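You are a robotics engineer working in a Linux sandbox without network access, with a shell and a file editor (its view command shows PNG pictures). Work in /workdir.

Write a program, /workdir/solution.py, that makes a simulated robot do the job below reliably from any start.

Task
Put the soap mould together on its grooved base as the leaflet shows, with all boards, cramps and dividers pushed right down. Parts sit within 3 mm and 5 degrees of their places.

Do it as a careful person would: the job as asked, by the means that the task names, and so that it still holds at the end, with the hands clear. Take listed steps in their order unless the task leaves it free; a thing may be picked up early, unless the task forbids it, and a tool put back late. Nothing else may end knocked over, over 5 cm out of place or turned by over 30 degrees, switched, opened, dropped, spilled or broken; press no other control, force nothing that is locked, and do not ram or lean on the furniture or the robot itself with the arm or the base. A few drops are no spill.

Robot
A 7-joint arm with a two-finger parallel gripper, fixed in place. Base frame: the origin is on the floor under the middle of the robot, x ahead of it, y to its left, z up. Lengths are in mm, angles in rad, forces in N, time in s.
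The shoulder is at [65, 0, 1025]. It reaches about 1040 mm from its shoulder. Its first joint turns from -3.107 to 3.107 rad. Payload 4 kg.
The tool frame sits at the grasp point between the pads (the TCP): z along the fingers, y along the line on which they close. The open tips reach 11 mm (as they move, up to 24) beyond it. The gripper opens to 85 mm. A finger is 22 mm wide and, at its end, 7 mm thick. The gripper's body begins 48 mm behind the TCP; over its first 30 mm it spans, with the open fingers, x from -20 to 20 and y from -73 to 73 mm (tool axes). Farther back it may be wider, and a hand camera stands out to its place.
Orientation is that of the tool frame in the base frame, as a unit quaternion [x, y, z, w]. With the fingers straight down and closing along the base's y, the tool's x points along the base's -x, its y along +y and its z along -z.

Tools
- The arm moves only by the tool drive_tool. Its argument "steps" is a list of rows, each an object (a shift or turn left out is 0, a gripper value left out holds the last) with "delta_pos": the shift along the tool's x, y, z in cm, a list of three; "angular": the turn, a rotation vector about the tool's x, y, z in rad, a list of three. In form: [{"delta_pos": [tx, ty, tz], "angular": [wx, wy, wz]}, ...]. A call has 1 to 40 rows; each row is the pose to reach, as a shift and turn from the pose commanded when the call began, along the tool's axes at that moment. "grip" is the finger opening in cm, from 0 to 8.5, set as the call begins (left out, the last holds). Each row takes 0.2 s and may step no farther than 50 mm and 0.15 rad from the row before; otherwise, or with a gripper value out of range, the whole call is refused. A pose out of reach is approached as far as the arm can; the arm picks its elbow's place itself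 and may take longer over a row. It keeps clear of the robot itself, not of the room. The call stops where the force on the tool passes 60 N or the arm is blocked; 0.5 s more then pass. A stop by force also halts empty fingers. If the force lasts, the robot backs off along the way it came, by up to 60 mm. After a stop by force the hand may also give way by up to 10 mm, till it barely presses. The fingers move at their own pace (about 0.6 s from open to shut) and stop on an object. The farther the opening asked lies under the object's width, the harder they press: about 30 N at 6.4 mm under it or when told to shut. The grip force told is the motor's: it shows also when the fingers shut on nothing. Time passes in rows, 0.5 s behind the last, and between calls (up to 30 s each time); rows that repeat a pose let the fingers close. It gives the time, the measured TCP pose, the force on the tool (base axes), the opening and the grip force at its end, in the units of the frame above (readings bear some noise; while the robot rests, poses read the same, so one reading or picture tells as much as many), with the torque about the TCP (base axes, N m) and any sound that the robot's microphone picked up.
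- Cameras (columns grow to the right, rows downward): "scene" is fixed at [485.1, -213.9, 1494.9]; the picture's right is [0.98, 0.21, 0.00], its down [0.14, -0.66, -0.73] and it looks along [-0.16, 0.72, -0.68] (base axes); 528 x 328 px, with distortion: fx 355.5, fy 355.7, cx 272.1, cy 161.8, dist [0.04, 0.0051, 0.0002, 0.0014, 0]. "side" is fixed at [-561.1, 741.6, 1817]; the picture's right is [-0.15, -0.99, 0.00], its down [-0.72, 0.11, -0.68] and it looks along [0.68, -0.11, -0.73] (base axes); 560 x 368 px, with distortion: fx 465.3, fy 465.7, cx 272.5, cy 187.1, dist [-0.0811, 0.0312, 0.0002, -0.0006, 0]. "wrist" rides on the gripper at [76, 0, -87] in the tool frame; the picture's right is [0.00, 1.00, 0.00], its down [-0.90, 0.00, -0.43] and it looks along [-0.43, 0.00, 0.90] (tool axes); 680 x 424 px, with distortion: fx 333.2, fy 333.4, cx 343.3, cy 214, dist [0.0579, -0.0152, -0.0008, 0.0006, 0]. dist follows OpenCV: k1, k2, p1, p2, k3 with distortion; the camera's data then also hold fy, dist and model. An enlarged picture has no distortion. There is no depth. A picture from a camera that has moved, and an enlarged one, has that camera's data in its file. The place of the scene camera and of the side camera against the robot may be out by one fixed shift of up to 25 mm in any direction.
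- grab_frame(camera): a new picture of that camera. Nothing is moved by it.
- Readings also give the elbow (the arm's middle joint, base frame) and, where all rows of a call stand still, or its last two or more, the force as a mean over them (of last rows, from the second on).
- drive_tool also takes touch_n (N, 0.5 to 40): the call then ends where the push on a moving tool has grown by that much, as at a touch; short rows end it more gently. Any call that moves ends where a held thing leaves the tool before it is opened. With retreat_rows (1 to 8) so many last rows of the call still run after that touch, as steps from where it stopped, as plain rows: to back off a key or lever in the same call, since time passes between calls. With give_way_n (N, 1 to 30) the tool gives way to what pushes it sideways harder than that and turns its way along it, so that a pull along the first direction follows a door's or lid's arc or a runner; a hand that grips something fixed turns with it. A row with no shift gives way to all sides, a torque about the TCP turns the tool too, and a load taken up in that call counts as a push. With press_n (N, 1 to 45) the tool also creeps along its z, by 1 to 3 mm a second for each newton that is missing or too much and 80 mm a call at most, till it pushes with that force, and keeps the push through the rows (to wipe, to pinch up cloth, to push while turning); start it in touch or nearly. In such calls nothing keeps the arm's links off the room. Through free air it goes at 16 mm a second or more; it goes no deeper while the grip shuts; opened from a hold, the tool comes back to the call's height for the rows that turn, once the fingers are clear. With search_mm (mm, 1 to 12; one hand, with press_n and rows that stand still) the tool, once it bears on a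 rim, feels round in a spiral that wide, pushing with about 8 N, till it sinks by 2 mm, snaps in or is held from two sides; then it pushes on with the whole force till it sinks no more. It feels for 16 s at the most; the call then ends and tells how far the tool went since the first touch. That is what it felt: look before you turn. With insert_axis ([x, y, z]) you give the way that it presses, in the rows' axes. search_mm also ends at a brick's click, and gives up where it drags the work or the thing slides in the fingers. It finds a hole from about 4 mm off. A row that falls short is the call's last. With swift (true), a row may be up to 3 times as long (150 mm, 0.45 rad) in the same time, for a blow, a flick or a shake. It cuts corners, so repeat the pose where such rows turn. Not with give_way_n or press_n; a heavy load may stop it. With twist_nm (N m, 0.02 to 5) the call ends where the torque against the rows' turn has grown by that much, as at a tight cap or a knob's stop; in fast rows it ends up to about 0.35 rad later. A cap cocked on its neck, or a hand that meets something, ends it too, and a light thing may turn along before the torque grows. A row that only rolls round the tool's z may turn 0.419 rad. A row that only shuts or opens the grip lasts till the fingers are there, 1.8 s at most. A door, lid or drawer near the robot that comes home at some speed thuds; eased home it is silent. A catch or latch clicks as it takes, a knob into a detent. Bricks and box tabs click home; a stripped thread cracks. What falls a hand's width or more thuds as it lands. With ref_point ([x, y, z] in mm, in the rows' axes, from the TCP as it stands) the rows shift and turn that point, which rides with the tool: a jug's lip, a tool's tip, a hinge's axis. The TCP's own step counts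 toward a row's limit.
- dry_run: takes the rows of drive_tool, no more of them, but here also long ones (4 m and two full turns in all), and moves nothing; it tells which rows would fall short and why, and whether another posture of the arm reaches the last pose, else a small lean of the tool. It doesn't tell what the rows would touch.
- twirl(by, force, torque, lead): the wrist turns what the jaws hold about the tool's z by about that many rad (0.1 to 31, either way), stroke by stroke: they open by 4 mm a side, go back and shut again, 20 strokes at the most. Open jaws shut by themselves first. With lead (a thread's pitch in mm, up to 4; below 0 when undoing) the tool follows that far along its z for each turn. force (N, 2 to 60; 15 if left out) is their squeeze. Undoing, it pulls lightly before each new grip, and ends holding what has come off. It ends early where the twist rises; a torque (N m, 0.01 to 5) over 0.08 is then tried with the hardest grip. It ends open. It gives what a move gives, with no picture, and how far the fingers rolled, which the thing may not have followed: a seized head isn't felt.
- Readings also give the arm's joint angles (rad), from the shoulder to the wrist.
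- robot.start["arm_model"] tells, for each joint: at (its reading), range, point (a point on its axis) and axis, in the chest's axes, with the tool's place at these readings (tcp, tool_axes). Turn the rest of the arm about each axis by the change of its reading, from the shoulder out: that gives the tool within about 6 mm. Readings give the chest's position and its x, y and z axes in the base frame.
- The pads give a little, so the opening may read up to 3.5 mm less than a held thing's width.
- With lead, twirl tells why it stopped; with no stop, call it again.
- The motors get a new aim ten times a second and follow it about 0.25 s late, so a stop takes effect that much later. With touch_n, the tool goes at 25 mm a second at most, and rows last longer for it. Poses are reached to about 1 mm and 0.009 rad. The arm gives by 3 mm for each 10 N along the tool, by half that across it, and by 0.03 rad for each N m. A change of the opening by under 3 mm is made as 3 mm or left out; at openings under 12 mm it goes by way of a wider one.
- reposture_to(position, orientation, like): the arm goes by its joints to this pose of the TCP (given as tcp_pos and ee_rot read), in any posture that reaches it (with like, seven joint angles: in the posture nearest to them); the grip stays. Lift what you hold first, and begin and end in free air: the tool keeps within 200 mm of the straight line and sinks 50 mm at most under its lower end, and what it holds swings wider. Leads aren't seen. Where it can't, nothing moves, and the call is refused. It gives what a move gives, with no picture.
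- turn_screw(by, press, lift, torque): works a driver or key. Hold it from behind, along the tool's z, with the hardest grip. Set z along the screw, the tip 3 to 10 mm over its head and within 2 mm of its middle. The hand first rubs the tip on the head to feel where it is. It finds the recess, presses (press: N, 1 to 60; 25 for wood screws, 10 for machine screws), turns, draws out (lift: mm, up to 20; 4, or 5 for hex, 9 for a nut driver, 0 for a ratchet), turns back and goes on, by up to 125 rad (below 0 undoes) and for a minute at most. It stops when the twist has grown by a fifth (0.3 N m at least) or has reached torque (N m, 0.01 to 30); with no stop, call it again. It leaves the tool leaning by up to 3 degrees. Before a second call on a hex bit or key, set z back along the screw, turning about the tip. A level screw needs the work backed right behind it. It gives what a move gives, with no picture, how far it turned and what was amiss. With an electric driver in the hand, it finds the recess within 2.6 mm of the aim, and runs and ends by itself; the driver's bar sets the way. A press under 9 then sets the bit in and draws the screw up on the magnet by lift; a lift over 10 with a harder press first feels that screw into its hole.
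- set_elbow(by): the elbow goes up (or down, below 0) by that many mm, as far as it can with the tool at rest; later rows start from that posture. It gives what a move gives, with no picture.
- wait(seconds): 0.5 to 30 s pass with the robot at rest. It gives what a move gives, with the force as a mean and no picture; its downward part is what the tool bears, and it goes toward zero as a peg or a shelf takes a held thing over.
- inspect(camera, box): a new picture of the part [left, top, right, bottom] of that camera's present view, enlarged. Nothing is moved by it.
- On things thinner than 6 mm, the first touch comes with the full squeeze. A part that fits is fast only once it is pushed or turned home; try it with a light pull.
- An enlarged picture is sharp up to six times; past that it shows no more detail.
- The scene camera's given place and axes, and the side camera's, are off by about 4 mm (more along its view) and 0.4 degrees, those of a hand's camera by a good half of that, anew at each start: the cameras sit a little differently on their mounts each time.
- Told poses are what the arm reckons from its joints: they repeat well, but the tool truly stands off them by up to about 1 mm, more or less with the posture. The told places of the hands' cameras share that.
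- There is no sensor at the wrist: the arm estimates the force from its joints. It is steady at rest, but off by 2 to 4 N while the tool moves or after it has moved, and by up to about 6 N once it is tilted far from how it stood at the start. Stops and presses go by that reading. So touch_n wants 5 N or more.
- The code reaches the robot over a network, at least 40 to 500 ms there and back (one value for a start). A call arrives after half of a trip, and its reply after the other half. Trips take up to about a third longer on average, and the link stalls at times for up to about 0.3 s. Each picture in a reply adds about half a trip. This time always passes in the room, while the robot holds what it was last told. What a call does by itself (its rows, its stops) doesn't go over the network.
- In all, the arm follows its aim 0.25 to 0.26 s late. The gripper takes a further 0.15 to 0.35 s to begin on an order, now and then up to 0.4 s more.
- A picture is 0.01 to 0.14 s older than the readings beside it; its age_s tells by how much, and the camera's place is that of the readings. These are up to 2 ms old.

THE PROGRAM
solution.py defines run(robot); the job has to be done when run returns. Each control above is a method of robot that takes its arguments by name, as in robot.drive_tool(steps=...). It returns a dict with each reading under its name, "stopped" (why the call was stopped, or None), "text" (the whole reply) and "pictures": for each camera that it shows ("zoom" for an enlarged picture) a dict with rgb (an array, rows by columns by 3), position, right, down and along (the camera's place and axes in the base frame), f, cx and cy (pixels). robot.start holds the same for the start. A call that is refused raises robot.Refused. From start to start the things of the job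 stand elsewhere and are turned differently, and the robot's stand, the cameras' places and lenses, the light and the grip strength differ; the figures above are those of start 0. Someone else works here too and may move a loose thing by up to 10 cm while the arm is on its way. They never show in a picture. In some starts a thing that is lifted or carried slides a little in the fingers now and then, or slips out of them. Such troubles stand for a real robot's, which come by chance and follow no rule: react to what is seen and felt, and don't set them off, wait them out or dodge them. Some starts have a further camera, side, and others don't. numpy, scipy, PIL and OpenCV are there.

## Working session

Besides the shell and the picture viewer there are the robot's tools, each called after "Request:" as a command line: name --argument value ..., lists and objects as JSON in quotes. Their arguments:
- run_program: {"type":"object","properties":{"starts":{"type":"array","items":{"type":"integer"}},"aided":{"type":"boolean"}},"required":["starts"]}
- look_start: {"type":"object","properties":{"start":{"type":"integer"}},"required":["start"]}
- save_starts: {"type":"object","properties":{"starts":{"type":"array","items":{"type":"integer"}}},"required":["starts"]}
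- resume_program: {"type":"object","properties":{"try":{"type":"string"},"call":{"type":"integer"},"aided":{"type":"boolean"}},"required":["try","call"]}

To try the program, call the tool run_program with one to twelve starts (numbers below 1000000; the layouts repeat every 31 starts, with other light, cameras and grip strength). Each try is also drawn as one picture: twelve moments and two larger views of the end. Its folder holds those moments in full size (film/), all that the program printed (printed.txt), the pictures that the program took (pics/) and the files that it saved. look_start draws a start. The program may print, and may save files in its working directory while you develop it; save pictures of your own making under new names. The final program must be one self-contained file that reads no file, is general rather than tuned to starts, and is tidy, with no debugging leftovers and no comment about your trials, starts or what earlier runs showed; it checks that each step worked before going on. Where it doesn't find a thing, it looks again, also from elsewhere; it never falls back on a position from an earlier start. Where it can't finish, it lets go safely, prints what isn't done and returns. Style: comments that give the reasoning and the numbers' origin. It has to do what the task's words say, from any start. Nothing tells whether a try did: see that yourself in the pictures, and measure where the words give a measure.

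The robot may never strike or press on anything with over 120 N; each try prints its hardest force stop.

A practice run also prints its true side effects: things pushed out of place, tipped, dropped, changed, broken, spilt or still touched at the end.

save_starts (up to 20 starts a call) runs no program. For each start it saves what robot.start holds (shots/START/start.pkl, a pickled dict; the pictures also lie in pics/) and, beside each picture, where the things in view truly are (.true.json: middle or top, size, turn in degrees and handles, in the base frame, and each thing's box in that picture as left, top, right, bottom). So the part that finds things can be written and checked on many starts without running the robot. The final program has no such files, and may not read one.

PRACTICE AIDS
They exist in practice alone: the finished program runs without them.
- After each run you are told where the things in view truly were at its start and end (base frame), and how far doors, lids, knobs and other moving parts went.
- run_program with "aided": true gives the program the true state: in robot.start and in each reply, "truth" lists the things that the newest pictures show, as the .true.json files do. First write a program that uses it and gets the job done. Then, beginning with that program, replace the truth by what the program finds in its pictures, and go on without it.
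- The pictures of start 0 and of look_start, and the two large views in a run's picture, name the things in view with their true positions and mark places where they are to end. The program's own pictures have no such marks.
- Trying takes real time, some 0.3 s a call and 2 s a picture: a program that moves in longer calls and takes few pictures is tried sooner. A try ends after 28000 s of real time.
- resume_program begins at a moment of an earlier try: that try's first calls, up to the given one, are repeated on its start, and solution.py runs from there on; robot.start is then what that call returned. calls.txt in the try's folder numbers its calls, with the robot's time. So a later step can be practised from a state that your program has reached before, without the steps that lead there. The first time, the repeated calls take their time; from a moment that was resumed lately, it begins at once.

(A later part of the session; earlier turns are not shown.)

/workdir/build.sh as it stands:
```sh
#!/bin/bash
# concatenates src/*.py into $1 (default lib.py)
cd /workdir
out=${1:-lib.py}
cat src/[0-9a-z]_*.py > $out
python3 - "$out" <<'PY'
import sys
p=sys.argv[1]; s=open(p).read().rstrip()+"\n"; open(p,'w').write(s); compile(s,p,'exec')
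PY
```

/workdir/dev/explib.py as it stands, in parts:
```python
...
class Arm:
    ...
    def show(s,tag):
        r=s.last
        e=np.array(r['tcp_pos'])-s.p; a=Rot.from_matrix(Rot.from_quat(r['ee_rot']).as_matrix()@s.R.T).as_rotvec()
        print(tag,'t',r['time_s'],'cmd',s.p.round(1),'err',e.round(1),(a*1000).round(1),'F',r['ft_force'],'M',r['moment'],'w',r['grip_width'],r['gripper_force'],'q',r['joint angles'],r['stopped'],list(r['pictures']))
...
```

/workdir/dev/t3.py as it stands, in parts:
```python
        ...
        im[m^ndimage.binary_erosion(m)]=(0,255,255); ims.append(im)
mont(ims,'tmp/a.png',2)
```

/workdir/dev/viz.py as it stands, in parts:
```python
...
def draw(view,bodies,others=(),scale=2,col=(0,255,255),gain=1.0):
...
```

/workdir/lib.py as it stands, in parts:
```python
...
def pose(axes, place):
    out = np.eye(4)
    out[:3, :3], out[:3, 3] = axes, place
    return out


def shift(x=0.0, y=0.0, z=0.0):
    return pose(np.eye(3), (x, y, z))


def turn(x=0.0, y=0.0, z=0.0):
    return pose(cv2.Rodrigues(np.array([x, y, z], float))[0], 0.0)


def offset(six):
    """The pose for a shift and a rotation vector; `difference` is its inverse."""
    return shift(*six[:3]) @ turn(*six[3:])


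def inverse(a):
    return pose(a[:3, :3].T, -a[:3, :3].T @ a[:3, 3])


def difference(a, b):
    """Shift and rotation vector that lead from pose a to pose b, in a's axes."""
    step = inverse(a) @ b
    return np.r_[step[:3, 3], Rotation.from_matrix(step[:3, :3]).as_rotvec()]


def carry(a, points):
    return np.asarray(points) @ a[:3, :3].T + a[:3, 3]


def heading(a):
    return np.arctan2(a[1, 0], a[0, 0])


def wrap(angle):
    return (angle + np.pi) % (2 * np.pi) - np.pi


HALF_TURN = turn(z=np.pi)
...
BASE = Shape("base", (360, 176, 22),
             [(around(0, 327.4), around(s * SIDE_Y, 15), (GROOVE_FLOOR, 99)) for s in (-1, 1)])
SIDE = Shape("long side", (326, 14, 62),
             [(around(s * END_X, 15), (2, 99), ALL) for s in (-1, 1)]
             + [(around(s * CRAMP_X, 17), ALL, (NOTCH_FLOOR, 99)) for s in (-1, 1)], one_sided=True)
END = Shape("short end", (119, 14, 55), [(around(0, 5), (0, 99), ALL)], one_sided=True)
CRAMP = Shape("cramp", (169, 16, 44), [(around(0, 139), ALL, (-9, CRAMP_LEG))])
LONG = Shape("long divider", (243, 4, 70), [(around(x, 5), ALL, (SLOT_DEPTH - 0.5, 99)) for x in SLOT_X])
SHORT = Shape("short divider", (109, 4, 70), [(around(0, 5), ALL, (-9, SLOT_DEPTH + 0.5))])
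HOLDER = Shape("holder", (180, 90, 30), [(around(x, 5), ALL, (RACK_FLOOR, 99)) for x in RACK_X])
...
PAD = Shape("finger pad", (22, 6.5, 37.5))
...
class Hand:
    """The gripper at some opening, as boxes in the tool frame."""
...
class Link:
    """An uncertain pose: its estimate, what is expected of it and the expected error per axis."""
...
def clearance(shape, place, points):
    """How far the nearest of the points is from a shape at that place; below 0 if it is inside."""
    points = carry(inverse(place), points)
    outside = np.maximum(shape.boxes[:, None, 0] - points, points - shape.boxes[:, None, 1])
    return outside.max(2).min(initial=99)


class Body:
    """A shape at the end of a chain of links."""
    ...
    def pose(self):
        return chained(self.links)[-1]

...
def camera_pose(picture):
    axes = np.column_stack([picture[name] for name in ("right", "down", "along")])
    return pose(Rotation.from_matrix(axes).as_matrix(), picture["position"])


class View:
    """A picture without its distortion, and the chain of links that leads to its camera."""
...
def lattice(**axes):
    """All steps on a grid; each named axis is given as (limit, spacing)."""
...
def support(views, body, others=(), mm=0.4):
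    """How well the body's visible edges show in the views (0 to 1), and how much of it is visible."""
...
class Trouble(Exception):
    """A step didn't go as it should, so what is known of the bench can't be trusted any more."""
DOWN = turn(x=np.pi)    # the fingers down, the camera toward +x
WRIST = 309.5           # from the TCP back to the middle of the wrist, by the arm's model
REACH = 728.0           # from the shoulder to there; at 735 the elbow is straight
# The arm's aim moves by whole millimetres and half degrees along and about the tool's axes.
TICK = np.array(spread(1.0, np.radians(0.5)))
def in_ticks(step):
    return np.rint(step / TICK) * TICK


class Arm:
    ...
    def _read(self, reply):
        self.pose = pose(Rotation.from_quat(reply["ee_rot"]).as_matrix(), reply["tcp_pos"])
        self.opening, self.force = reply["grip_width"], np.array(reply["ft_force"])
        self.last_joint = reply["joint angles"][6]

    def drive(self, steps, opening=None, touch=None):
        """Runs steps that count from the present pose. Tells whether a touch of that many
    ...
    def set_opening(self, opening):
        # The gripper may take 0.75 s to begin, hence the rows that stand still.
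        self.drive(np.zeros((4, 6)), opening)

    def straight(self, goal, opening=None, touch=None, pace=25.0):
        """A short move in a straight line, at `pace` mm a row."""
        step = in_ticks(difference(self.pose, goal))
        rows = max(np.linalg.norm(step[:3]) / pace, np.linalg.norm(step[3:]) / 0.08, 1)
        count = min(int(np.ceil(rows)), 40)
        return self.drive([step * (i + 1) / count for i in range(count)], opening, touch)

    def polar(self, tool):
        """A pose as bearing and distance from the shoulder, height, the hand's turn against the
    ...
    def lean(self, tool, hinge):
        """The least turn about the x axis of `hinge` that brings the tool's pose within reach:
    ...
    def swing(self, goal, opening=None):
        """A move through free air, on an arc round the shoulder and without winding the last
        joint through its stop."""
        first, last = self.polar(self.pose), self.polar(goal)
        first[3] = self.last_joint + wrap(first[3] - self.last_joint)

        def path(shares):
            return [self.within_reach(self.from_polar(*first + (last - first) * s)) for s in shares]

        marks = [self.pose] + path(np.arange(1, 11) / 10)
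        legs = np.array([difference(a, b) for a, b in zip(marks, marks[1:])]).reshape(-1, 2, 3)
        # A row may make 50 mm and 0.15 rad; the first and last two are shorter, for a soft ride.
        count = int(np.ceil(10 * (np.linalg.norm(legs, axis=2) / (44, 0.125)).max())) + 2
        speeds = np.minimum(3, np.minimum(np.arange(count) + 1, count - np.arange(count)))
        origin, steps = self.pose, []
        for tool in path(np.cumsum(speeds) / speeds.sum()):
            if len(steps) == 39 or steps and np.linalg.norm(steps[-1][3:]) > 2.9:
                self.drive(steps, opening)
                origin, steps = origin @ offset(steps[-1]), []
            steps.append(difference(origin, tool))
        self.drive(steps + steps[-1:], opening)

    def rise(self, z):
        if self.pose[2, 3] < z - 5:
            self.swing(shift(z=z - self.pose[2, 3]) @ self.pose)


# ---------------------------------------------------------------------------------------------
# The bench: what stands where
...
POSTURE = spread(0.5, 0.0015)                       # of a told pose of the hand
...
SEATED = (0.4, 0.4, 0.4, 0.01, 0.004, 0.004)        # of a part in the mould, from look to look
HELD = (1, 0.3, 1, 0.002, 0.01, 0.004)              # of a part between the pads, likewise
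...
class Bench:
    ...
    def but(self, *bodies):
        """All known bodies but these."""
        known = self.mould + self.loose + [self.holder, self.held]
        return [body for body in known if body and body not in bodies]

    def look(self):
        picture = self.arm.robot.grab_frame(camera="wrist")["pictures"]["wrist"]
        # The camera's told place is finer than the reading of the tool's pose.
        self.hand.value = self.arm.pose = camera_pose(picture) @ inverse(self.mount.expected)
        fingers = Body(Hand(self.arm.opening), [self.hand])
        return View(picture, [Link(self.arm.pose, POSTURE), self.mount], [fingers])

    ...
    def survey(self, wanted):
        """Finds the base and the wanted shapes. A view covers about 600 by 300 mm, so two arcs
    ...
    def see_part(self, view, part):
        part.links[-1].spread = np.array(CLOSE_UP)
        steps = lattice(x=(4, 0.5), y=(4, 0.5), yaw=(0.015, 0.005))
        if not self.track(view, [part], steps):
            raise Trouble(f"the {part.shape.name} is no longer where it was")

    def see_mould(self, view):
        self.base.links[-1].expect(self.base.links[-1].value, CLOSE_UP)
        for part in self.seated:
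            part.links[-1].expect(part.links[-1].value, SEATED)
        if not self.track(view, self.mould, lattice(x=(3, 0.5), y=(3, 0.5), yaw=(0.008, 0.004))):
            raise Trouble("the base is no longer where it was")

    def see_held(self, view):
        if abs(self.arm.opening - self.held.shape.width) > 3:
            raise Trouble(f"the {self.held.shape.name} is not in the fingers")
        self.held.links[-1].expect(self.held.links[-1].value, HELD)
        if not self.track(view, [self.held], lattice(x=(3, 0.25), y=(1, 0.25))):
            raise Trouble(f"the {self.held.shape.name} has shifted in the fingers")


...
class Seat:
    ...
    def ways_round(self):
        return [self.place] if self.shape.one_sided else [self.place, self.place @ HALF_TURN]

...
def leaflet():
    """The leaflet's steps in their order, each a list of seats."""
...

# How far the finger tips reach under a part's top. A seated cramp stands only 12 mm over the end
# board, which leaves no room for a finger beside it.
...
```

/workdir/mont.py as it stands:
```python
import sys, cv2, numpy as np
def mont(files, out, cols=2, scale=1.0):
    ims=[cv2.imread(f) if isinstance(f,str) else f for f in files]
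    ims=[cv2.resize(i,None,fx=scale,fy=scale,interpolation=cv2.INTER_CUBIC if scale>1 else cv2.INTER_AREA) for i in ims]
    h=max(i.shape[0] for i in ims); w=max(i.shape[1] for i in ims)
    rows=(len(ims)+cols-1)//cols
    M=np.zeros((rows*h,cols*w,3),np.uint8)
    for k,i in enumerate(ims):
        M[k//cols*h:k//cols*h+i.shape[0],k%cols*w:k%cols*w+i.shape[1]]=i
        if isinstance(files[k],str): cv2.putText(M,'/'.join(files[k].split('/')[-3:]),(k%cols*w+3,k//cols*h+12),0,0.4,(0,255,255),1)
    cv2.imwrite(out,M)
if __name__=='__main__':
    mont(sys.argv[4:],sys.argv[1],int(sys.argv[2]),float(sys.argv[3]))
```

```bash
cd /workdir && python3 - <<'EOF'
s=open('src/e_arm.py').read()
s=s.replace("REACH = 728.0           # from the shoulder to there; at 735 the elbow is straight","REACH = 731.0           # from the shoulder to there; at 737 the elbow is straight\nWIND = 3.2              # the last joint turns 3.05 rad each way, and the elbow's swing adds the rest")
s=s.replace('''        first[3] = self.last_joint + wrap(first[3] - self.last_joint)
''','''        first[3] = self.joints[6] + wrap(first[3] - self.joints[6])
        nearest = first[3] + wrap(last[3] - first[3])
        if abs(nearest) < max(WIND, abs(first[3]) + 0.01):
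            last[3] = nearest
''')
s=s.replace('self.last_joint = reply["joint angles"][6]','self.joints = reply["joint angles"]')
s=s.replace('''            self.swing(shift(z=z - self.pose[2, 3]) @ self.pose)
''','''            self.swing(shift(z=z - self.pose[2, 3]) @ self.pose)
        if abs(self.joints[2]) > 0.4:       # the elbow has swung aside and won't come back by itself
            self._read(self.robot.set_elbow(by=150))
''')
open('src/e_arm.py','w').write(s)

s=open('src/g_plan.py').read()
a=s.index("# How far the finger tips reach"); 
s=s[:a]+'''# How far the finger tips reach under a part's top. Only their last 17 mm are slim, and a seated
# cramp stands just 12 mm over the end board, which leaves no room for a finger beside it.
DEPTHS = {SIDE: (28, 17), END: (25, 17), CRAMP: (10,), LONG: (25,), SHORT: (25,)}
# Pitches of the hand, in the part's plane, at which whole ticks add up to an upright path.
PITCHES = np.arctan([0, 1 / 4, -1 / 4, 1 / 2, -1 / 2, 3 / 4])
GAP = 5.5       # between a part and each open finger


class Grasp:
    """A way to hold a shape: the tool's pose in the shape's frame."""

    def __init__(self, shape, way_round, x, pitch, depth):
        self.shape, self.x, self.pitch, self.depth = shape, x, pitch, depth
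        tips = way_round @ shift(x, 0, shape.height - depth + PAD.length / 2 * abs(np.sin(pitch)))
        self.tool = tips @ DOWN @ turn(y=pitch) @ shift(z=-Hand(shape.width).tip)
        self.cost = 12 * abs(pitch) + abs(x) / 10 - depth / 2

    def shows_length(self, mount):
        """Whether the hand's camera sees an end, slot or groove of the part, and so where the
        part is along its length. Over the fingers, the picture spans slopes of -0.63 to 0.09."""
        edges = self.shape.edges
        marks = edges[(edges[:, 0, 2] == self.shape.height) & (edges[:, 0, 1] != edges[:, 1, 1]), 0]
        _, down, ahead = carry(inverse(self.tool @ mount), marks).T
        return ((down > -0.52 * ahead) & (down < 0)).any()

    def at_pick(self, arm, place):
        """The tool's pose, opening and lean at a part that stands there. Beyond its upright reach
        the hand leans across the part, which then tips toward it as the fingers shut."""
        tool = place @ self.tool
        hinge = place @ shift(z=self.shape.height - self.depth / 2)
        over = shift(z=self.depth + 10)
        roll = arm.lean(over @ tool, over @ hinge)[0]
        opening = self.shape.width + 2 * GAP + 45 * abs(roll)
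        return hinge @ turn(x=roll) @ inverse(hinge) @ tool, opening, roll

    def roll_at(self, arm, place):
        """How far the held part has to lean for the arm to bring its foot there."""
        return arm.lean(place @ self.tool, place)[0]


def grasps(shape, mount):
    # Farther than 60 mm from its middle, a board's weight would turn it between the pads.
    places = [x for x in range(-60, 61, 5) if abs(x) < shape.length / 2 - 19]
    every = itertools.product((np.eye(4), HALF_TURN), places, PITCHES, DEPTHS[shape])
    return [grasp for grasp in (Grasp(shape, *way) for way in every) if grasp.shows_length(mount)]


def awkwardness(arm, tool, opening, bodies):
    """A cost that grows as the hand, on its way down to that pose, comes within 6 mm of a body,
    and as the last joint nears its stop."""
    points = np.concatenate([carry(body.pose, body.shape.outline) for body in bodies])
    points = points[np.linalg.norm(points - tool[:3, 3], axis=1) < 110]
    room = min(clearance(Hand(opening), shift(z=z) @ tool, points) for z in (0, 12))
    return max(6 - room, 0) ** 2 + 10 * max(abs(arm.polar(tool)[3]) - 2.7, 0)


def choose(bench, seats):
    """The seat to fill next, with the part, grasp and way round for it. Parts are shared out
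    among all the open seats, so that the last one isn't left with a part that doesn't suit it."""
    arm, shape = bench.arm, seats[0].shape
    parts = [part for part in bench.loose if part.shape is shape]
    if not parts:
        raise Trouble(f"no {shape.name} is to be seen")
    ways = grasps(shape, bench.mount.value)

    def pick_cost(grasp, part):
        tool, opening, roll = grasp.at_pick(arm, part.pose)
        return grasp.cost + 60 * abs(roll) + awkwardness(arm, tool, opening, bench.but(part))

    def put_cost(grasp, seat, place):
        place = bench.base.pose @ place
        roll = grasp.roll_at(arm, place @ shift(z=seat.gates[0][0] + 5 - seat.place[2, 3]))
        return 400 * abs(roll) + awkwardness(arm, place @ grasp.tool, shape.width + 2 * GAP, bench.but())

    picks = {part: np.array([pick_cost(grasp, part) for grasp in ways]) for part in parts}
    best = {}
    for seat in seats:
        puts = np.array([[put_cost(grasp, seat, place) for grasp in ways] for place in seat.ways_round()])
        for part in parts:
            costs = puts + picks[part]
            i, j = np.unravel_index(costs.argmin(), costs.shape)
            best[seat, part] = costs[i, j], picks[part][j], seat, part, ways[j], seat.ways_round()[i]
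    shares = [[best[pair] for pair in zip(order, parts)] for order in itertools.permutations(seats)]
    share = min(shares, key=lambda moves: sum(move[0] for move in moves))
    return min(share, key=lambda move: move[1])[2:]


'''
open('src/g_plan.py','w').write(s)
EOF
cat > src/h_job.py <<'EOF'
# ---------------------------------------------------------------------------------------------
# The job
# ---------------------------------------------------------------------------------------------

TRAVEL = 185.0      # the TCP over the bench: a held part's foot then clears the full mould (92 mm)
HOVER = 3.0         # a part's foot over a gate while it is lined up
TOUCH = 7.0         # N; the least that the arm tells from the error in its force


class Job:
    def __init__(self, robot):
        self.arm = Arm(robot)
        self.bench = Bench(self.arm)
        self.steps = leaflet()

    @property
    def open_seats(self):
        return [seat for step in self.steps for seat in step if not seat.part]

    def travel(self, goal, opening=None):
        """Goes to a pose near the work by way of the free air over it."""
        arm, z = self.arm, self.bench.level + TRAVEL
        arm.rise(z)
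        arm.swing(shift(z=max(z - goal[2, 3], 0)) @ goal, opening)

    def pick(self, part, grasp):
        arm, bench = self.arm, self.bench
        tool, opening, _ = grasp.at_pick(arm, part.pose)
        self.travel(tool, opening)
        bench.see_part(bench.look(), part)
        arm.swing(shift(z=grasp.depth + 8) @ grasp.at_pick(arm, part.pose)[0])
        bench.see_part(bench.look(), part)
        if arm.straight(grasp.at_pick(arm, part.pose)[0], touch=TOUCH + 3, pace=4):
            raise Trouble(f"the fingers met something beside the {part.shape.name}")
        bench.see_part(bench.look(), part)
        trim = in_ticks(difference(arm.pose, grasp.at_pick(arm, part.pose)[0]) * (0, 1, 0, 0, 0, 1))
        if trim.any():
            arm.drive([trim])
        # The pads square the part up crosswise, and leave it as it is within its own plane.
        planned = inverse(grasp.tool)
        within = difference(planned, inverse(arm.pose) @ part.pose) * (1, 0, 1, 0, 1, 0)
        arm.set_opening(0)
        bench.loose.remove(part)
        bench.held, part.links = part, [bench.hand, Link(planned @ offset(within), HELD)]
        bench.see_held(bench.look())
        arm.straight(shift(z=30) @ arm.pose, pace=10)

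    def tool_for(self, place):
        return place @ inverse(self.bench.held.links[-1].value)

    def line_up(self, aim):
        """Brings the held part's foot onto its aim, by turns of looking and of moving by ticks."""
        arm, bench = self.arm, self.bench
        feet = np.outer((-0.5, 0, 0.5), (bench.held.shape.length, 0, 0))
        near = lattice(x=(1, 1), y=(1, 1), z=(1, 1), roll=(1, 1), pitch=(1, 1), yaw=(1, 1)) * TICK
        for _ in range(5):
            view = bench.look()
            bench.see_held(view)
            bench.see_mould(view)
            goal = aim()
            steps = np.vstack([np.zeros(6), in_ticks(difference(arm.pose, self.tool_for(goal))) + near])
            misses = np.array([difference(goal, arm.pose @ offset(step) @ bench.held.links[-1].value)
                               for step in steps])
            half = feet[2, 0]
            costs = np.linalg.norm(misses * (0.8, 1, 0.1, 10, 0.1 * half, 0.5 * half), axis=1)
            if costs[0] < costs.min() + 0.08:
                return
            step = steps[costs.argmin()]
            arm.straight(arm.pose @ offset(step), pace=5)

    def put(self, seat, grasp, place):
        arm, bench, part = self.arm, self.bench, self.bench.held
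        way_round = inverse(seat.place) @ place
        entry, bounds = seat.gates[0]
        roll = grasp.roll_at(arm, seat.aim(bench.base, bounds, entry + 5) @ way_round)

        def aim(bounds, z):
            return seat.aim(bench.base, bounds, z) @ way_round @ turn(x=roll)

        ahead = shift(x=60 if part.shape is SIDE else 0)
        self.travel(self.tool_for(aim(bounds, entry)) @ ahead)
        view = bench.look()
        bench.see_held(view)
        bench.see_mould(view)
        if part.shape is SIDE:
            self.travel(self.tool_for(aim(bounds, entry)))
        arm.swing(self.tool_for(aim(bounds, entry + HOVER + 3)))
        floors = [z + HOVER for z, _ in seat.gates[1:]] + [place[2, 3] - 6]
        for (z, bounds), floor in zip(seat.gates, floors):
            for attempt in range(4):
                self.line_up(lambda: aim(bounds, z + HOVER))
                if self.lower(floor) < max(floor, place[2, 3]) + 1.5:
                    break
                arm.straight(self.tool_for(aim(bounds, z + HOVER + 3)), pace=5)
            else:
                raise Trouble(f"the {part.shape.name} doesn't go in")
        part.links = bench.base.links + [Link(inverse(bench.base.pose) @ part.pose, SEATED)]
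        bench.held, seat.part, seat.place = None, part, place
        bench.seated.append(part)
        arm.set_opening(part.shape.width + 2 * GAP)
        arm.swing(shift(z=60) @ arm.pose)
        bench.see_mould(bench.look())

    def lower(self, z):
        """Lowers the held part till its foot is at height z or it touches; tells where it is."""
        arm, bench = self.arm, self.bench
        down = -arm.pose[:3, :3].T @ bench.base.pose[:3, 2]
        way = (inverse(bench.base.pose) @ bench.held.pose)[2, 3] - z
        depths = np.linspace(0, way, int(np.ceil(way / 2.2)) + 1)[1:]
        arm.drive([in_ticks(np.r_[down * depth, 0, 0, 0]) for depth in depths], touch=TOUCH)
        view = bench.look()
        bench.see_held(view)
        bench.see_mould(view)
        return (inverse(bench.base.pose) @ bench.held.pose)[2, 3]

    def work(self):
        self.bench.survey([seat.shape for seat in self.open_seats])
        for step in self.steps:
            while seats := [seat for seat in step if not seat.part]:
                seat, part, grasp, place = choose(self.bench, seats)
                self.pick(part, grasp)
                self.put(seat, grasp, place)
        self.arm.rise(self.bench.level + TRAVEL + 60)


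def run(robot):
    Job(robot).work()
EOF
cat > dev/harness.py <<'EOF'


# ======== dev harness (not part of the final program) ========
import pickle as _pk, traceback as _tb, time as _time
_LOG=open('log.txt','w'); _REC=[]; _ST={'t':0.0,'n':0}; _FITS=[]
def _log(*a):
    print('%4d %6.1f'%(_ST['n'],_ST['t']),*a,file=_LOG,flush=True)
def _f(v): 
    v=np.asarray(v,float)
    if v.shape==(6,): return '[%.2f %.2f %.2f|%.0f %.0f %.0f]'%(*v[:3],*v[3:]*1000)
    return '['+' '.join('%.1f'%x for x in v)+']'
class _Robot:
    def __init__(s,r): s._r=r; s.start=r.start; s.Refused=r.Refused
    def __getattr__(s,name):
        fn=getattr(s._r,name)
        def call(**kw):
            r=fn(**kw); _ST['n']+=1; _ST['t']=r.get('time_s',_ST['t'])
            _REC.append((name,kw,{k:(v if k!='pictures' else {c:{a:b for a,b in p.items() if a!='rgb'} for c,p in v.items()}) for k,v in r.items()}))
            if r.get('truth'): _ST['truth']=r['truth']
            if 'tcp_pos' in r:
                extra=[l for l in r['text'].split('\n') if l and l.split(':')[0] not in r and not l.startswith('joints allow')]+[str(r[k]) for k in r if 'sound' in k or 'heard' in k]
                st=kw.get('steps'); d=_f(np.r_[np.array(st[-1]['delta_pos'])*10,st[-1]['angular']])+'x%d'%len(st) if st else ''
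                _log('   ',name[:5],d,{k:round(v,1) if isinstance(v,float) else v for k,v in kw.items() if k!='steps'} or '','F',_f(r['ft_force']),'M',r['moment'],'w',r['grip_width'],(r['stopped'] or '')[:60],*[e[:150] for e in extra if e!=r['stopped']])
            return r
        return call
def _wrap(cls,name,after=None,before=None):
    fn=getattr(cls,name)
    def w(self,*a,**k):
        if before: before(self,*a,**k)
        out=fn(self,*a,**k)
        if after: after(self,out,*a,**k)
        return out
    setattr(cls,name,w)
_init=Trouble.__init__
def _ti(self,*a): _log('TROUBLE',*a); _ST.setdefault('troubles',[]).append('%d:%s'%(_ST['n'],a[0][:60])); _init(self,*a)
Trouble.__init__=_ti
def _tracked(b,out,view,bodies,*a,**k):
    s=support([view],bodies[0],b.but(bodies[0])); l=bodies[0].links[-1]
    _log('  track',bodies[0].shape.name,'held' if bodies[0] is b.held else '',out,'%.2f/%.0f'%s,_f(difference(_ST['before'],l.value)))
    _FITS.append((_ST['n'],view.pose,[(x.shape.name,x.pose) for x in b.but()]))
_wrap(Bench,'track',_tracked,lambda b,view,bodies,*a,**k:_ST.update(before=bodies[0].links[-1].value))
def _surveyed(b,out,*a,**k):
    _log('SURVEY level %.1f'%b.level,'mount',_f(difference(b.mount.expected,b.mount.value)),[(x.shape.name,x.pose[:3,3].round().tolist(),round(np.degrees(heading(x.pose)))) for x in b.but(b.held,*b.seated)])
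_wrap(Bench,'survey',_surveyed)
_wrap(Job,'pick',before=lambda j,part,g:_log('PICK',part.shape.name,_f(part.pose[:3,3]),'x',g.x,'pitch %.2f'%g.pitch,'depth',g.depth,'roll %.2f'%g.at_pick(j.arm,part.pose)[2]))
def _seats(j): return ' '.join(_f(difference(j.bench.base.pose@s.place,s.part.pose)) for st in j.steps for s in st if s.part)
_wrap(Job,'put',lambda j,out,*a:_log('SEATS',_seats(j)),lambda j,seat,*a:_log('PUT',seat.shape.name,_f(seat.place[:3,3])))
_wrap(Job,'line_up',lambda j,out,aim,*a,**k:_log(' lined',_f(difference(aim(),j.bench.held.pose))))
_wrap(Job,'lower',lambda j,out,z,*a,**k:_log(' lowered to %.1f of %.1f'%(out,z)))
_wrap(Job,'__init__',lambda j,*a:_ST.update(job=j))
_run=run
def run(robot):
    t=_time.time()
    try: _run(_Robot(robot))
    except Exception: print(_tb.format_exc()[-700:]); _log(_tb.format_exc())
    finally:
        _pk.dump((robot.start,_REC,_FITS),open('rec.pkl','wb'))
        print('real %.0f s'%(_time.time()-t),_ST.get('troubles',''))
EOF
cat > devbuild.sh <<'EOF'
#!/bin/bash
cd /workdir; ./build.sh && cat lib.py dev/harness.py > solution.py
EOF
chmod +x devbuild.sh; ./devbuild.sh
```

```text
(no output)
```

Request:
run_program --starts '[23]' --aided true

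```text
start 23: the program ran to its end; ended at 303 s after 161 calls; force stops 0; side effects: mould cramp1 is still touched; picture: runs/015_start23/film.png
truly, at the start (base frame, mm): grooved mould base middle [419.0, 379.0, 752.0], turned -53.0 degrees; long mould side middle [281.0, 546.0, 772.0], turned 39.0 degrees; short mould end middle [98.0, 593.0, 768.0], turned -49.0 degrees; dark wooden cramp middle [416.0, 142.0, 763.0], turned 42.0 degrees; long mould side middle [257.0, 626.0, 772.0], turned 38.0 degrees; short mould end middle [166.0, 738.0, 768.0], turned 10.0 degrees; dark wooden cramp middle [299.0, 214.0, 763.0], turned 43.0 degrees; long white divider middle [630.0, 171.0, 784.0], turned 36.0 degrees; short white divider middle [657.0, 134.0, 784.0], turned -54.0 degrees; short white divider middle [683.0, 98.0, 784.0], turned -54.0 degrees; short white divider middle [710.0, 62.0, 784.0], turned -54.0 degrees
truly, at the end (base frame, mm): grooved mould base middle [419.0, 379.0, 752.0], turned -53.0 degrees; long mould side middle [468.0, 417.0, 799.0], turned 127.0 degrees; short mould end middle [492.0, 281.0, 796.0], turned 127.0 degrees; dark wooden cramp middle [416.0, 142.0, 763.0], turned 42.0 degrees; long mould side middle [369.0, 341.0, 789.0], turned -53.0 degrees; short mould end middle [344.0, 477.0, 793.0], turned -53.0 degrees; dark wooden cramp middle [503.0, 261.0, 847.0], turned 127.0 degrees; long white divider middle [630.0, 171.0, 784.0], turned 36.0 degrees; short white divider middle [657.0, 134.0, 784.0], turned -54.0 degrees; short white divider middle [683.0, 98.0, 784.0], turned -54.0 degrees; short white divider middle [710.0, 62.0, 784.0], turned -54.0 degrees; divider holder middle [670.0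, 116.0, 756.0], turned -54.0 degrees; leaflet middle [639.0, 615.0, 874.0], turned -60.0 degrees
e "solution.py", line 1146, in run
    Job(robot).work()
    ~~~~~~~~~~~~~~~^^
  File "solution.py", line 1141, in work
    self.put(seat, grasp, place)
    ~~~~~~~~^^^^^^^^^^^^^^^^^^^^
  File "solution.py", line 1176, in w
    out=fn(self,*a,**k)
  File "solution.py", line 1110, in put
    self.line_up(lambda: aim(bounds, z + HOVER))
    ~~~~~~~~~~~~^^^^^^^^^^^^^^^^^^^^^^^^^^^^^^^^
  File "solution.py", line 1176, in w
    out=fn(self,*a,**k)
  File "solution.py", line 1078, in line_up
    bench.see_mould(view)
    ~~~~~~~~~~~~~~~^^^^^^
  File "solution.py", line 857, in see_mould
    raise Trouble("the base is no longer where it was")
<run_path>.Trouble: the base is no longer where it was

real 264 s ['161:the base is no longer where it was']
```

```bash
cd /workdir && cut -c1-190 runs/015_start23/log.txt | sed -n '12,125p'
```

```text
  21   40.8 SURVEY level 740.1 mount [-2.49 0.47 -1.50|-1 2 -3] [('base', [419.0, 381.0, 740.0], 127), ('long side', [280.0, 547.0, 740.0], 39), ('long side', [256.0, 627.0, 741.0], 38), ('l
  21   40.8 PICK long side [279.8 547.1 740.3] x 40 pitch 0.00 depth 28 roll 0.00
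  22   68.0     set_e  {'by': 150} F [0.9 2.0 -1.0] M [-0.27, 0.01, -0.05] w 85.2 
  23   72.0     drive [-369.36 -14.76 42.66|144 -174 -1399]x15 {'grip': 2.5} F [0.6 2.0 0.0] M [-0.28, -0.03, -0.04] w 24.9 
  24   72.0   track long side  True 0.86/29 [0.44 -0.34 0.35|-1 1 -0]
  25   74.8     drive [1.57 0.78 89.68|-4 -1 -0]x6  F [1.4 1.3 0.8] M [-0.03, 0.17, 0.07] w 24.3 
  26   74.8   track long side  True 0.95/17 [-0.04 0.05 -0.67|0 -1 -1]
  27   78.5     drive [0.00 -0.00 37.00|-0 0 0]x10 {'touch_n': 10.0} F [1.9 1.7 1.3] M [-0.13, 0.19, 0.07] w 24.3 
  28   78.5   track long side  True 0.89/16 [-0.11 -0.15 -0.23|-0 -0 0]
  29   81.5     drive [0.00 0.00 0.00|0 0 0]x4 {'grip': 0.0} F [1.2 1.4 1.4] M [-0.04, 0.16, 0.03] w 14.1 
  30   81.5   track long side held True 0.92/13 [0.32 -0.32 -0.16|1 -4 0]
  31   83.7     drive [-0.00 -0.00 -30.00|0 0 0]x3  F [1.7 0.2 -3.0] M [0.13, 0.19, -0.03] w 14.1 
  31   83.7 PUT long side [0.0 -62.0 15.0]
  32   85.8     drive [-0.56 0.42 -96.73|0 0 0]x6  F [1.8 0.7 -3.7] M [0.14, 0.18, -0.07] w 14.1 
  33   90.0     drive [28.64 117.71 -0.06|-6 4 -1547]x16  F [2.4 0.2 -3.2] M [0.07, 0.51, 0.08] w 14.1 
  34   90.0   track long side held True 0.86/16 [0.18 -0.08 -0.13|1 -5 2]
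  34   90.0   track base  True 0.94/33 [-0.37 0.21 -0.95|-1 -0 -0]
  35   92.1     set_e  {'by': 150} F [2.5 0.0 -3.3] M [0.08, 0.51, 0.14] w 14.1 
  36   94.1     drive [-60.35 -0.84 0.18|-3 -6 5]x5  F [0.1 2.4 -2.9] M [-0.37, 0.12, -0.1] w 14.1 
  37   96.2     drive [0.40 -0.80 99.86|4 -0 5]x6  F [2.1 -1.0 -1.9] M [0.27, 0.26, -0.1] w 14.1 
  38   96.2   track long side held True 0.85/13 [-0.00 -0.07 0.13|0 3 1]
  38   96.2   track base  True 0.92/30 [0.00 -0.55 1.39|-1 -0 1]
  39   98.1     drive [0.00 1.00 1.00|0 -9 0]x1  F [1.6 -0.8 -2.2] M [0.17, 0.23, -0.11] w 14.1 
  40   98.1   track long side held True 0.85/13 [0.04 0.01 0.05|0 0 -0]
  40   98.1   track base  True 0.92/29 [0.00 0.01 0.34|-1 1 0]
  41  100.0     drive [1.00 -0.00 1.00|-9 0 0]x1  F [1.9 0.7 -2.1] M [0.05, 0.3, -0.21] w 14.1 
  42  100.0   track long side held True 0.82/13 [-0.02 0.07 0.26|-0 1 -1]
  42  100.0   track base  True 0.91/29 [0.00 -0.09 0.05|-0 0 1]
  43  101.9     drive [-1.00 -0.00 -1.00|9 17 -9]x1  F [1.9 0.8 -3.0] M [0.03, 0.35, -0.17] w 14.1 
  44  101.9   track long side held True 0.86/13 [0.02 -0.07 -0.09|-0 -0 1]
  44  101.9   track base  True 0.92/30 [0.00 -0.03 -0.17|-1 -0 -1]
  45  103.7     drive [1.00 -1.00 0.00|-9 -17 -0]x1  F [1.8 0.6 -3.5] M [0.06, 0.29, -0.1] w 14.1 
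  46  103.7   track long side held True 0.83/13 [-0.06 0.01 0.09|-0 1 -0]
  46  103.7   track base  True 0.92/29 [-0.00 -0.12 -0.28|0 0 0]
  46  103.7  lined [-0.01 -0.09 0.64|-3 8 4]
  47  107.1     drive [0.00 -0.00 17.00|0 0 0]x8 {'touch_n': 7.0} F [2.1 0.6 0.7] M [0.12, 0.35, -0.05] w 14.1 stopped in row 8: the force on the tool changed by as much a
  48  107.1   track long side held True 0.83/16 [0.26 -0.09 -0.10|-0 -8 1]
  48  107.1   track base  True 0.91/29 [0.00 0.33 0.51|-0 0 0]
  48  107.1  lowered to 14.2 of 9.0
  49  110.0     drive [0.00 0.00 0.00|0 0 0]x4 {'grip': 2.5} F [1.9 0.9 0.7] M [-0.02, 0.23, 0.0] w 25.5 
  50  112.0     drive [-0.86 0.69 -59.99|0 -0 0]x5  F [1.5 1.4 -1.2] M [-0.1, 0.26, 0.0] w 25.5 
  51  112.0   track base  True 0.92/31 [0.52 0.12 -0.59|-0 -3 -3]
  51  112.0 SEATS [0.39 -0.53 -0.66|-2 -3 2]
  51  112.0 PICK long side [256.0 627.3 740.6] x 40 pitch 0.00 depth 28 roll 0.00
  52  114.8     drive [-0.59 0.54 -52.06|0 0 0]x5  F [1.3 0.7 -0.5] M [-0.12, 0.16, 0.07] w 25.5 
  53  119.0     drive [255.00 -1.76 -3.11|21 6 1560]x16 {'grip': 2.5} F [0.9 0.8 -1.3] M [-0.09, 0.15, 0.05] w 25.5 
  54  119.0   track long side  True 0.93/28 [0.43 -0.42 0.14|-4 2 -2]
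  55  121.9     drive [0.67 0.91 88.53|-3 -5 3]x6  F [0.9 -0.6 0.8] M [0.16, 0.19, 0.03] w 25.5 
  56  121.9   track long side  True 0.87/17 [-0.09 -0.34 -0.74|2 -2 -0]
  57  125.5     drive [0.00 -0.00 37.00|0 0 0]x10 {'touch_n': 10.0} F [1.2 1.2 0.8] M [-0.25, 0.21, 0.07] w 25.5 
  58  125.5   track long side  True 0.89/15 [-0.08 -0.41 -0.11|-2 1 0]
  59  128.3     drive [0.00 0.00 0.00|0 0 0]x4 {'grip': 0.0} F [1.2 1.2 0.8] M [-0.21, 0.17, 0.05] w 14.1 
  60  128.3   track long side held True 0.93/13 [-0.06 -0.24 -0.50|-0 -1 -2]
  61  130.5     drive [0.00 -0.00 -30.00|0 0 0]x3  F [1.2 0.2 -3.0] M [0.05, 0.24, 0.01] w 14.1 
  61  130.5 PUT long side [0.0 62.0 15.0]
  62  132.7     drive [0.12 0.25 -97.63|0 0 -0]x6  F [0.3 0.1 -3.6] M [0.04, 0.13, -0.05] w 14.1 
  63  136.8     drive [-127.08 392.92 1.51|9 0 1583]x16  F [2.0 1.9 -2.6] M [-0.29, 0.22, 0.02] w 14.1 
  64  136.8   track long side held True 0.76/13 [0.28 -0.06 -2.27|-1 -4 -3]
  64  136.8   track base  True 0.86/13 [-0.03 -0.77 -1.78|1 2 2]
  65  139.4     drive [-59.32 -1.87 1.11|7 -2 -6]x5  F [2.5 -0.5 -3.3] M [0.12, 0.38, 0.01] w 14.1 
  66  141.6     drive [-0.33 0.95 98.50|-4 0 1]x6  F [0.0 0.2 -1.7] M [-0.16, -0.09, 0.07] w 14.1 
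  67  141.6   track long side held True 0.86/13 [-0.20 0.09 2.60|1 4 3]
  67  141.6   track base  True 0.90/13 [-0.32 1.01 2.01|-1 -2 -0]
  68  143.5     drive [0.00 1.00 4.00|-9 0 0]x1  F [0.7 0.5 -1.5] M [-0.12, 0.01, -0.03] w 14.1 
  69  143.5   track long side held True 0.81/13 [-0.16 0.09 0.76|1 4 0]
  69  143.5   track base  True 0.90/12 [-0.14 -0.20 -0.17|-1 -1 -0]
  70  145.5     drive [0.00 0.00 0.00|9 9 9]x1  F [1.6 1.0 -2.5] M [-0.17, 0.12, -0.03] w 14.1 
  71  145.5   track long side held True 0.83/13 [0.02 0.05 -0.01|1 -0 -0]
  71  145.5   track base  True 0.90/12 [0.17 0.03 0.15|-1 -0 0]
  71  145.5  lined [-0.17 0.12 0.01|-3 -6 -5]
  72  148.6     drive [-0.00 -0.00 16.00|0 0 0]x8 {'touch_n': 7.0} F [0.7 1.3 0.3] M [-0.1, 0.2, -0.03] w 14.1 stopped in row 8: the force on the tool changed by as much a
  73  148.6   track long side held True 0.89/13 [0.09 0.13 -0.30|0 -0 1]
  73  148.6   track base  True 0.86/12 [0.00 0.19 0.08|3 -1 2]
  73  148.6  lowered to 15.1 of 9.0
  74  151.5     drive [0.00 0.00 0.00|0 0 0]x4 {'grip': 2.5} F [1.0 1.7 -0.1] M [-0.13, 0.21, -0.04] w 25.5 
  75  153.4     drive [0.43 -0.48 -60.00|-0 -0 0]x5  F [1.4 1.8 -2.0] M [-0.21, 0.32, -0.01] w 25.5 
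  76  153.4   track base  True 0.88/13 [0.18 -0.26 0.05|2 -1 -1]
  76  153.4 SEATS [0.11 -1.05 -0.54|-5 2 2] [-0.32 0.36 -0.07|3 -1 -2]
  76  153.4 PICK short end [96.1 594.2 740.4] x 0 pitch 0.00 depth 25 roll 0.00
  77  157.1     drive [0.28 -0.61 -51.53|0 -0 0]x5  F [0.8 2.1 -1.6] M [-0.2, 0.15, -0.16] w 25.5 
  78  163.0     drive [-245.72 -2.06 -1.83|13 -16 -2942]x25 {'grip': 2.5} F [2.6 0.8 -1.5] M [-0.01, 0.3, 0.03] w 25.5 
  79  167.3     drive [142.71 -99.27 0.43|-2 -3 -1839]x17 {'grip': 2.5} F [1.6 1.6 -0.5] M [-0.09, 0.26, -0.16] w 25.5 
  80  167.3   track short end  True 0.91/20 [-0.53 -0.26 0.40|1 3 -1]
  81  170.2     drive [1.09 -0.39 97.91|-1 -4 1]x6  F [1.3 -0.1 0.7] M [-0.01, 0.19, 0.01] w 25.5 
  82  170.2   track short end  True 0.83/27 [-0.28 0.43 -0.42|-1 -6 0]
  83  173.6     drive [-0.00 -1.00 33.00|0 9 0]x9 {'touch_n': 10.0} F [1.5 0.1 -1.0] M [0.01, 0.28, 0.12] w 25.5 
  84  173.6   track short end  True 0.88/28 [0.29 -0.06 -0.53|0 -8 -1]
  85  176.4     drive [0.00 0.00 0.00|0 0 0]x4 {'grip': 0.0} F [1.4 0.1 -0.9] M [0.02, 0.27, 0.1] w 14.1 
  86  176.4   track short end held True 0.82/26 [0.13 -0.39 -0.28|1 -2 0]
  87  178.6     drive [0.00 0.00 -30.00|0 0 0]x3  F [1.3 0.5 -0.9] M [-0.06, 0.06, -0.06] w 14.1 
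  87  178.6 PUT short end [-122.5 0.0 22.0]
  88  180.7     drive [0.68 0.47 -100.03|0 0 -0]x6  F [2.1 1.4 -3.1] M [-0.08, 0.34, -0.11] w 14.1 
  89  183.0     set_e  {'by': 150} F [1.6 -0.5 -1.7] M [0.11, 0.27, -0.12] w 14.1 
  90  188.9     drive [-106.65 -457.70 -3.02|-6 -1 2960]x25  F [1.0 2.1 -1.4] M [-0.22, 0.08, 0.07] w 14.1 
  91  190.7     drive [-15.98 34.17 -0.19|1 1 247]x4  F [0.8 0.2 0.4] M [0.03, 0.07, -0.06] w 14.1 
  92  190.7   track short end held True 0.82/23 [0.05 0.17 1.57|-0 15 0]
  92  190.7   track base  True 0.87/23 [-0.39 0.40 -0.83|-0 2 -0]
  93  193.3     drive [-1.55 0.51 48.94|-6 13 1]x5  F [0.0 0.6 0.7] M [0.05, 0.04, 0.01] w 14.1 
  94  193.3   track short end held True 0.75/23 [0.11 0.07 0.05|1 -2 0]
  94  193.3   track base  True 0.87/19 [-0.13 0.20 -0.44|1 1 0]
  95  195.2     drive [0.00 -0.00 3.00|-9 -0 0]x1  F [-0.5 1.1 0.5] M [-0.04, -0.04, 0.07] w 14.1 
  96  195.2   track short end held True 0.79/23 [-0.06 -0.02 0.01|-0 1 -0]
  96  195.2   track base  True 0.89/23 [-0.04 0.10 0.72|-2 3 0]
  97  197.1     drive [0.00 0.00 0.00|9 17 -0]x1  F [0.0 0.7 -0.1] M [0.05, 0.06, 0.06] w 14.1 
  98  197.1   track short end held True 0.76/23 [-0.11 0.11 -0.10|1 2 0]
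  98  197.1   track base  True 0.90/19 [0.14 -0.18 -0.12|-1 0 -0]
  98  197.1  lined [0.03 -0.01 -0.38|4 -12 3]
  99  204.7     drive [-1.00 0.00 64.00|0 0 0]x29 {'touch_n': 7.0} F [2.4 -1.6 0.6] M [0.2, 0.32, 0.05] w 14.1 stopped in row 29: the force on the tool changed by as much 
 100  204.7   track short end held True 0.94/17 [-1.08 0.02 -0.65|-0 15 1]
 100  204.7   track base  True 0.89/23 [-0.18 0.30 0.02|2 -1 0]
 100  204.7  lowered to 21.9 of 16.0
 101  207.5     drive [0.00 0.00 0.00|0 0 0]x4 {'grip': 2.5} F [2.5 -1.2 0.3] M [0.19, 0.36, 0.05] w 25.2 
 102  209.4     drive [1.52 -0.00 -59.98|0 0 -0]x5  F [1.6 0.4 -1.4] M [-0.03, 0.17, 0.0] w 25.2 
 103  209.4   track base  True 0.92/24 [-0.05 -0.22 -0.31|-0 1 0]
```

```bash
cd /workdir && cut -c1-170 runs/015_start23/log.txt | awk '$1>=122' | grep -v "track.*True" ; grep SEATS runs/015_start23/log.txt | tail -1; cat > dev/show.py <<'EOF'
# python3 dev/show.py run_dir cols scale call...   : overlays of the fitted state at those calls
from viz import *
import glob,json,os
d=sys.argv[1]; start,REC,FITS=pickle.load(open(d+'/rec.pkl','rb'))
S={s.name:s for s in (BASE,SIDE,END,CRAMP,LONG,SHORT,HOLDER)}
def picture(n):
    c,P=list(REC[n-1][2]['pictures'].items())[0]; P=dict(P)
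    P['rgb']=cv2.imread(glob.glob(d+'/pics/%03d_*.png'%n)[0])[...,::-1]; return P
ims=[]
for n in map(int,sys.argv[4:]):
    while not REC[n-1][2].get('pictures'): n-=1
    f=[x for x in FITS if x[0]==n]
    v=View(picture(n),[Link(f[-1][1] if f else camera_pose(picture(n)),POSTURE)])
    im=draw(v,[Body(S[a],[Link(p,POSTURE)]) for a,p in (f[-1][2] if f else [])],scale=float(sys.argv[3]),col=(255,255,0))
    cv2.putText(im,str(n),(5,20),0,0.7,(0,255,255),2); ims.append(im)
mont(ims,'tmp/a.png',int(sys.argv[2]))
EOF
```

```text
 122  241.9     drive [-1.00 0.00 0.00|0 9 -0]x1  F [3.5 2.4 -1.1] M [-0.12, 0.55, 0.11] w 14.1 
 124  243.8     drive [0.00 0.00 0.00|-0 17 0]x1  F [3.4 2.1 -2.3] M [0.01, 0.5, 0.04] w 14.1 
 126  245.6     drive [0.00 -0.00 1.00|0 -9 0]x1  F [1.8 2.2 -2.6] M [-0.11, 0.34, 0.02] w 14.1 
 128  247.5     drive [0.00 0.00 -1.00|9 0 0]x1  F [3.1 1.5 -2.9] M [0.04, 0.42, 0.1] w 14.1 
 128  247.5  lined [-0.39 0.47 -0.97|4 0 -1]
 129  254.2     drive [-16.00 -0.00 61.00|0 0 0]x29 {'touch_n': 7.0} F [2.2 0.9 -0.4] M [-0.04, 0.21, 0.1] w 14.1 stopped in row 28: the force on the tool changed by as m
 130  254.2  lowered to 23.1 of 16.0
 131  257.0     drive [0.00 0.00 0.00|0 0 0]x4 {'grip': 2.5} F [1.9 0.4 -0.5] M [-0.01, 0.24, 0.09] w 25.2 
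 132  259.0     drive [15.57 0.01 -57.94|0 0 -0]x5  F [0.8 2.4 -2.3] M [-0.15, 0.18, -0.03] w 25.2 
 133  259.0 SEATS [0.96 -1.24 -1.65|-3 -1 0] [-0.36 0.16 0.09|9 2 -2] [0.18 -1.18 1.46|-3 -3 8] [0.68 0.05 -0.35|7 6 -4]
 133  259.0 PICK cramp [299.1 215.2 739.9] x 10 pitch 0.00 depth 10 roll 0.00
 134  262.5     drive [12.12 -0.16 -44.58|-0 0 0]x5  F [1.3 0.9 -2.4] M [0.0, 0.11, -0.01] w 25.2 
 135  266.4     drive [-181.83 190.85 -48.68|-195 -215 1462]x15 {'grip': 2.7} F [1.9 1.8 -0.5] M [-0.1, 0.14, -0.05] w 28.5 
 137  269.3     drive [1.31 -0.56 109.15|2 2 -1]x6  F [0.7 1.8 0.3] M [-0.2, 0.05, -0.05] w 28.5 
 139  271.9     drive [0.00 0.00 17.00|0 0 -0]x5 {'touch_n': 10.0} F [1.8 0.3 0.5] M [0.06, 0.23, 0.01] w 28.5 
 141  274.7     drive [0.00 0.00 0.00|0 0 0]x4 {'grip': 0.0} F [2.3 0.7 1.0] M [0.13, 0.34, -0.08] w 15.9 
 143  277.0     drive [0.00 -0.00 -30.00|0 0 0]x3  F [1.2 0.4 -1.6] M [0.04, 0.17, -0.08] w 15.9 
 143  277.0 PUT cramp [-147.0 0.0 45.0]
 144  279.1     drive [0.18 -0.08 -96.03|-0 -0 0]x6  F [1.7 2.4 -2.7] M [-0.28, 0.09, 0.12] w 15.9 
 145  281.4     set_e  {'by': 150} F [1.2 2.4 -1.1] M [-0.21, 0.02, 0.08] w 15.9 
 146  285.3     drive [98.03 -193.10 0.00|12 3 -1470]x15  F [0.7 1.4 -0.9] M [-0.21, 0.13, 0.06] w 15.9 
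 148  287.8     drive [0.30 0.51 42.62|-4 7 -5]x4  F [1.5 0.8 0.1] M [0.01, 0.23, -0.04] w 15.9 
 150  289.9     drive [-2.00 0.00 3.00|0 9 9]x1  F [1.1 0.7 -1.1] M [0.04, 0.16, 0.09] w 15.9 
 152  291.7     drive [0.00 0.00 0.00|-0 -9 0]x1  F [2.0 0.5 -1.0] M [0.1, 0.22, 0.12] w 15.9 
 154  293.8     drive [-1.00 -0.00 -0.00|0 9 0]x1  F [2.5 0.5 -1.6] M [0.09, 0.34, 0.05] w 15.9 
 155  293.8  lined [0.08 -0.26 0.02|-3 7 -2]
 156  297.6     drive [-1.00 0.00 24.00|0 0 0]x11 {'touch_n': 7.0} F [2.7 -0.1 -1.2] M [0.0, 0.33, 0.02] w 15.9 stopped in row 11: the force on the tool changed by as muc
 157  297.6  lowered to 62.6 of 56.0
 158  300.3     drive [3.00 0.00 -20.00|0 -35 0]x5  F [0.8 1.4 -4.7] M [-0.15, 0.31, -0.06] w 15.9 
 160  302.3     drive [-3.00 -3.00 -2.00|-9 9 -9]x1  F [1.9 0.6 -4.1] M [-0.07, 0.29, -0.13] w 15.9 
 161  302.3   track base  False 0.52/20 [0.00 0.00 0.00|0 0 0]
 161  302.3 TROUBLE the base is no longer where it was
 161  302.3 Traceback (most recent call last):
  File "solution.py", line 1200, in run
    try: _run(_Robot(robot))
         ~~~~^^^^^^^^^^^^^^^
  File "solution.py", line 1146, in run
    Job(robot).work()
    ~~~~~~~~~~~~~~~^^
  File "solution.py", line 1141, in work
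    self.put(seat, grasp, place)
    ~~~~~~~~^^^^^^^^^^^^^^^^^^^^
  File "solution.py", line 1176, in w
    out=fn(self,*a,**k)
  File "solution.py", line 1110, in put
    self.line_up(lambda: aim(bounds, z + HOVER))
    ~~~~~~~~~~~~^^^^^^^^^^^^^^^^^^^^^^^^^^^^^^^^
  File "solution.py", line 1176, in w
    out=fn(self,*a,**k)
  File "solution.py", line 1078, in line_up
    bench.see_mould(view)
    ~~~~~~~~~~~~~~~^^^^^^
  File "solution.py", line 857, in see_mould
    raise Trouble("the base is no longer where it was")
<run_path>.Trouble: the base is no longer where it was
 133  259.0 SEATS [0.96 -1.24 -1.65|-3 -1 0] [-0.36 0.16 0.09|9 2 -2] [0.18 -1.18 1.46|-3 -3 8] [0.68 0.05 -0.35|7 6 -4]
```

```bash
cd /workdir && python3 dev/show.py runs/015_start23 2 1.3 155 157 159 161
```

```text
Traceback (most recent call last):
  File "/workdir/dev/show.py", line 13, in <module>
    v=View(picture(n),[Link(f[-1][1] if f else camera_pose(picture(n)),POSTURE)])
           ~~~~~~~^^^
  File "/workdir/dev/show.py", line 8, in picture
    P['rgb']=cv2.imread(glob.glob(d+'/pics/%03d_*.png'%n)[0])[...,::-1]; return P
                        ~~~~~~~~~~~~~~~~~~~~~~~~~~~~~~~~~^^^
IndexError: list index out of range
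```

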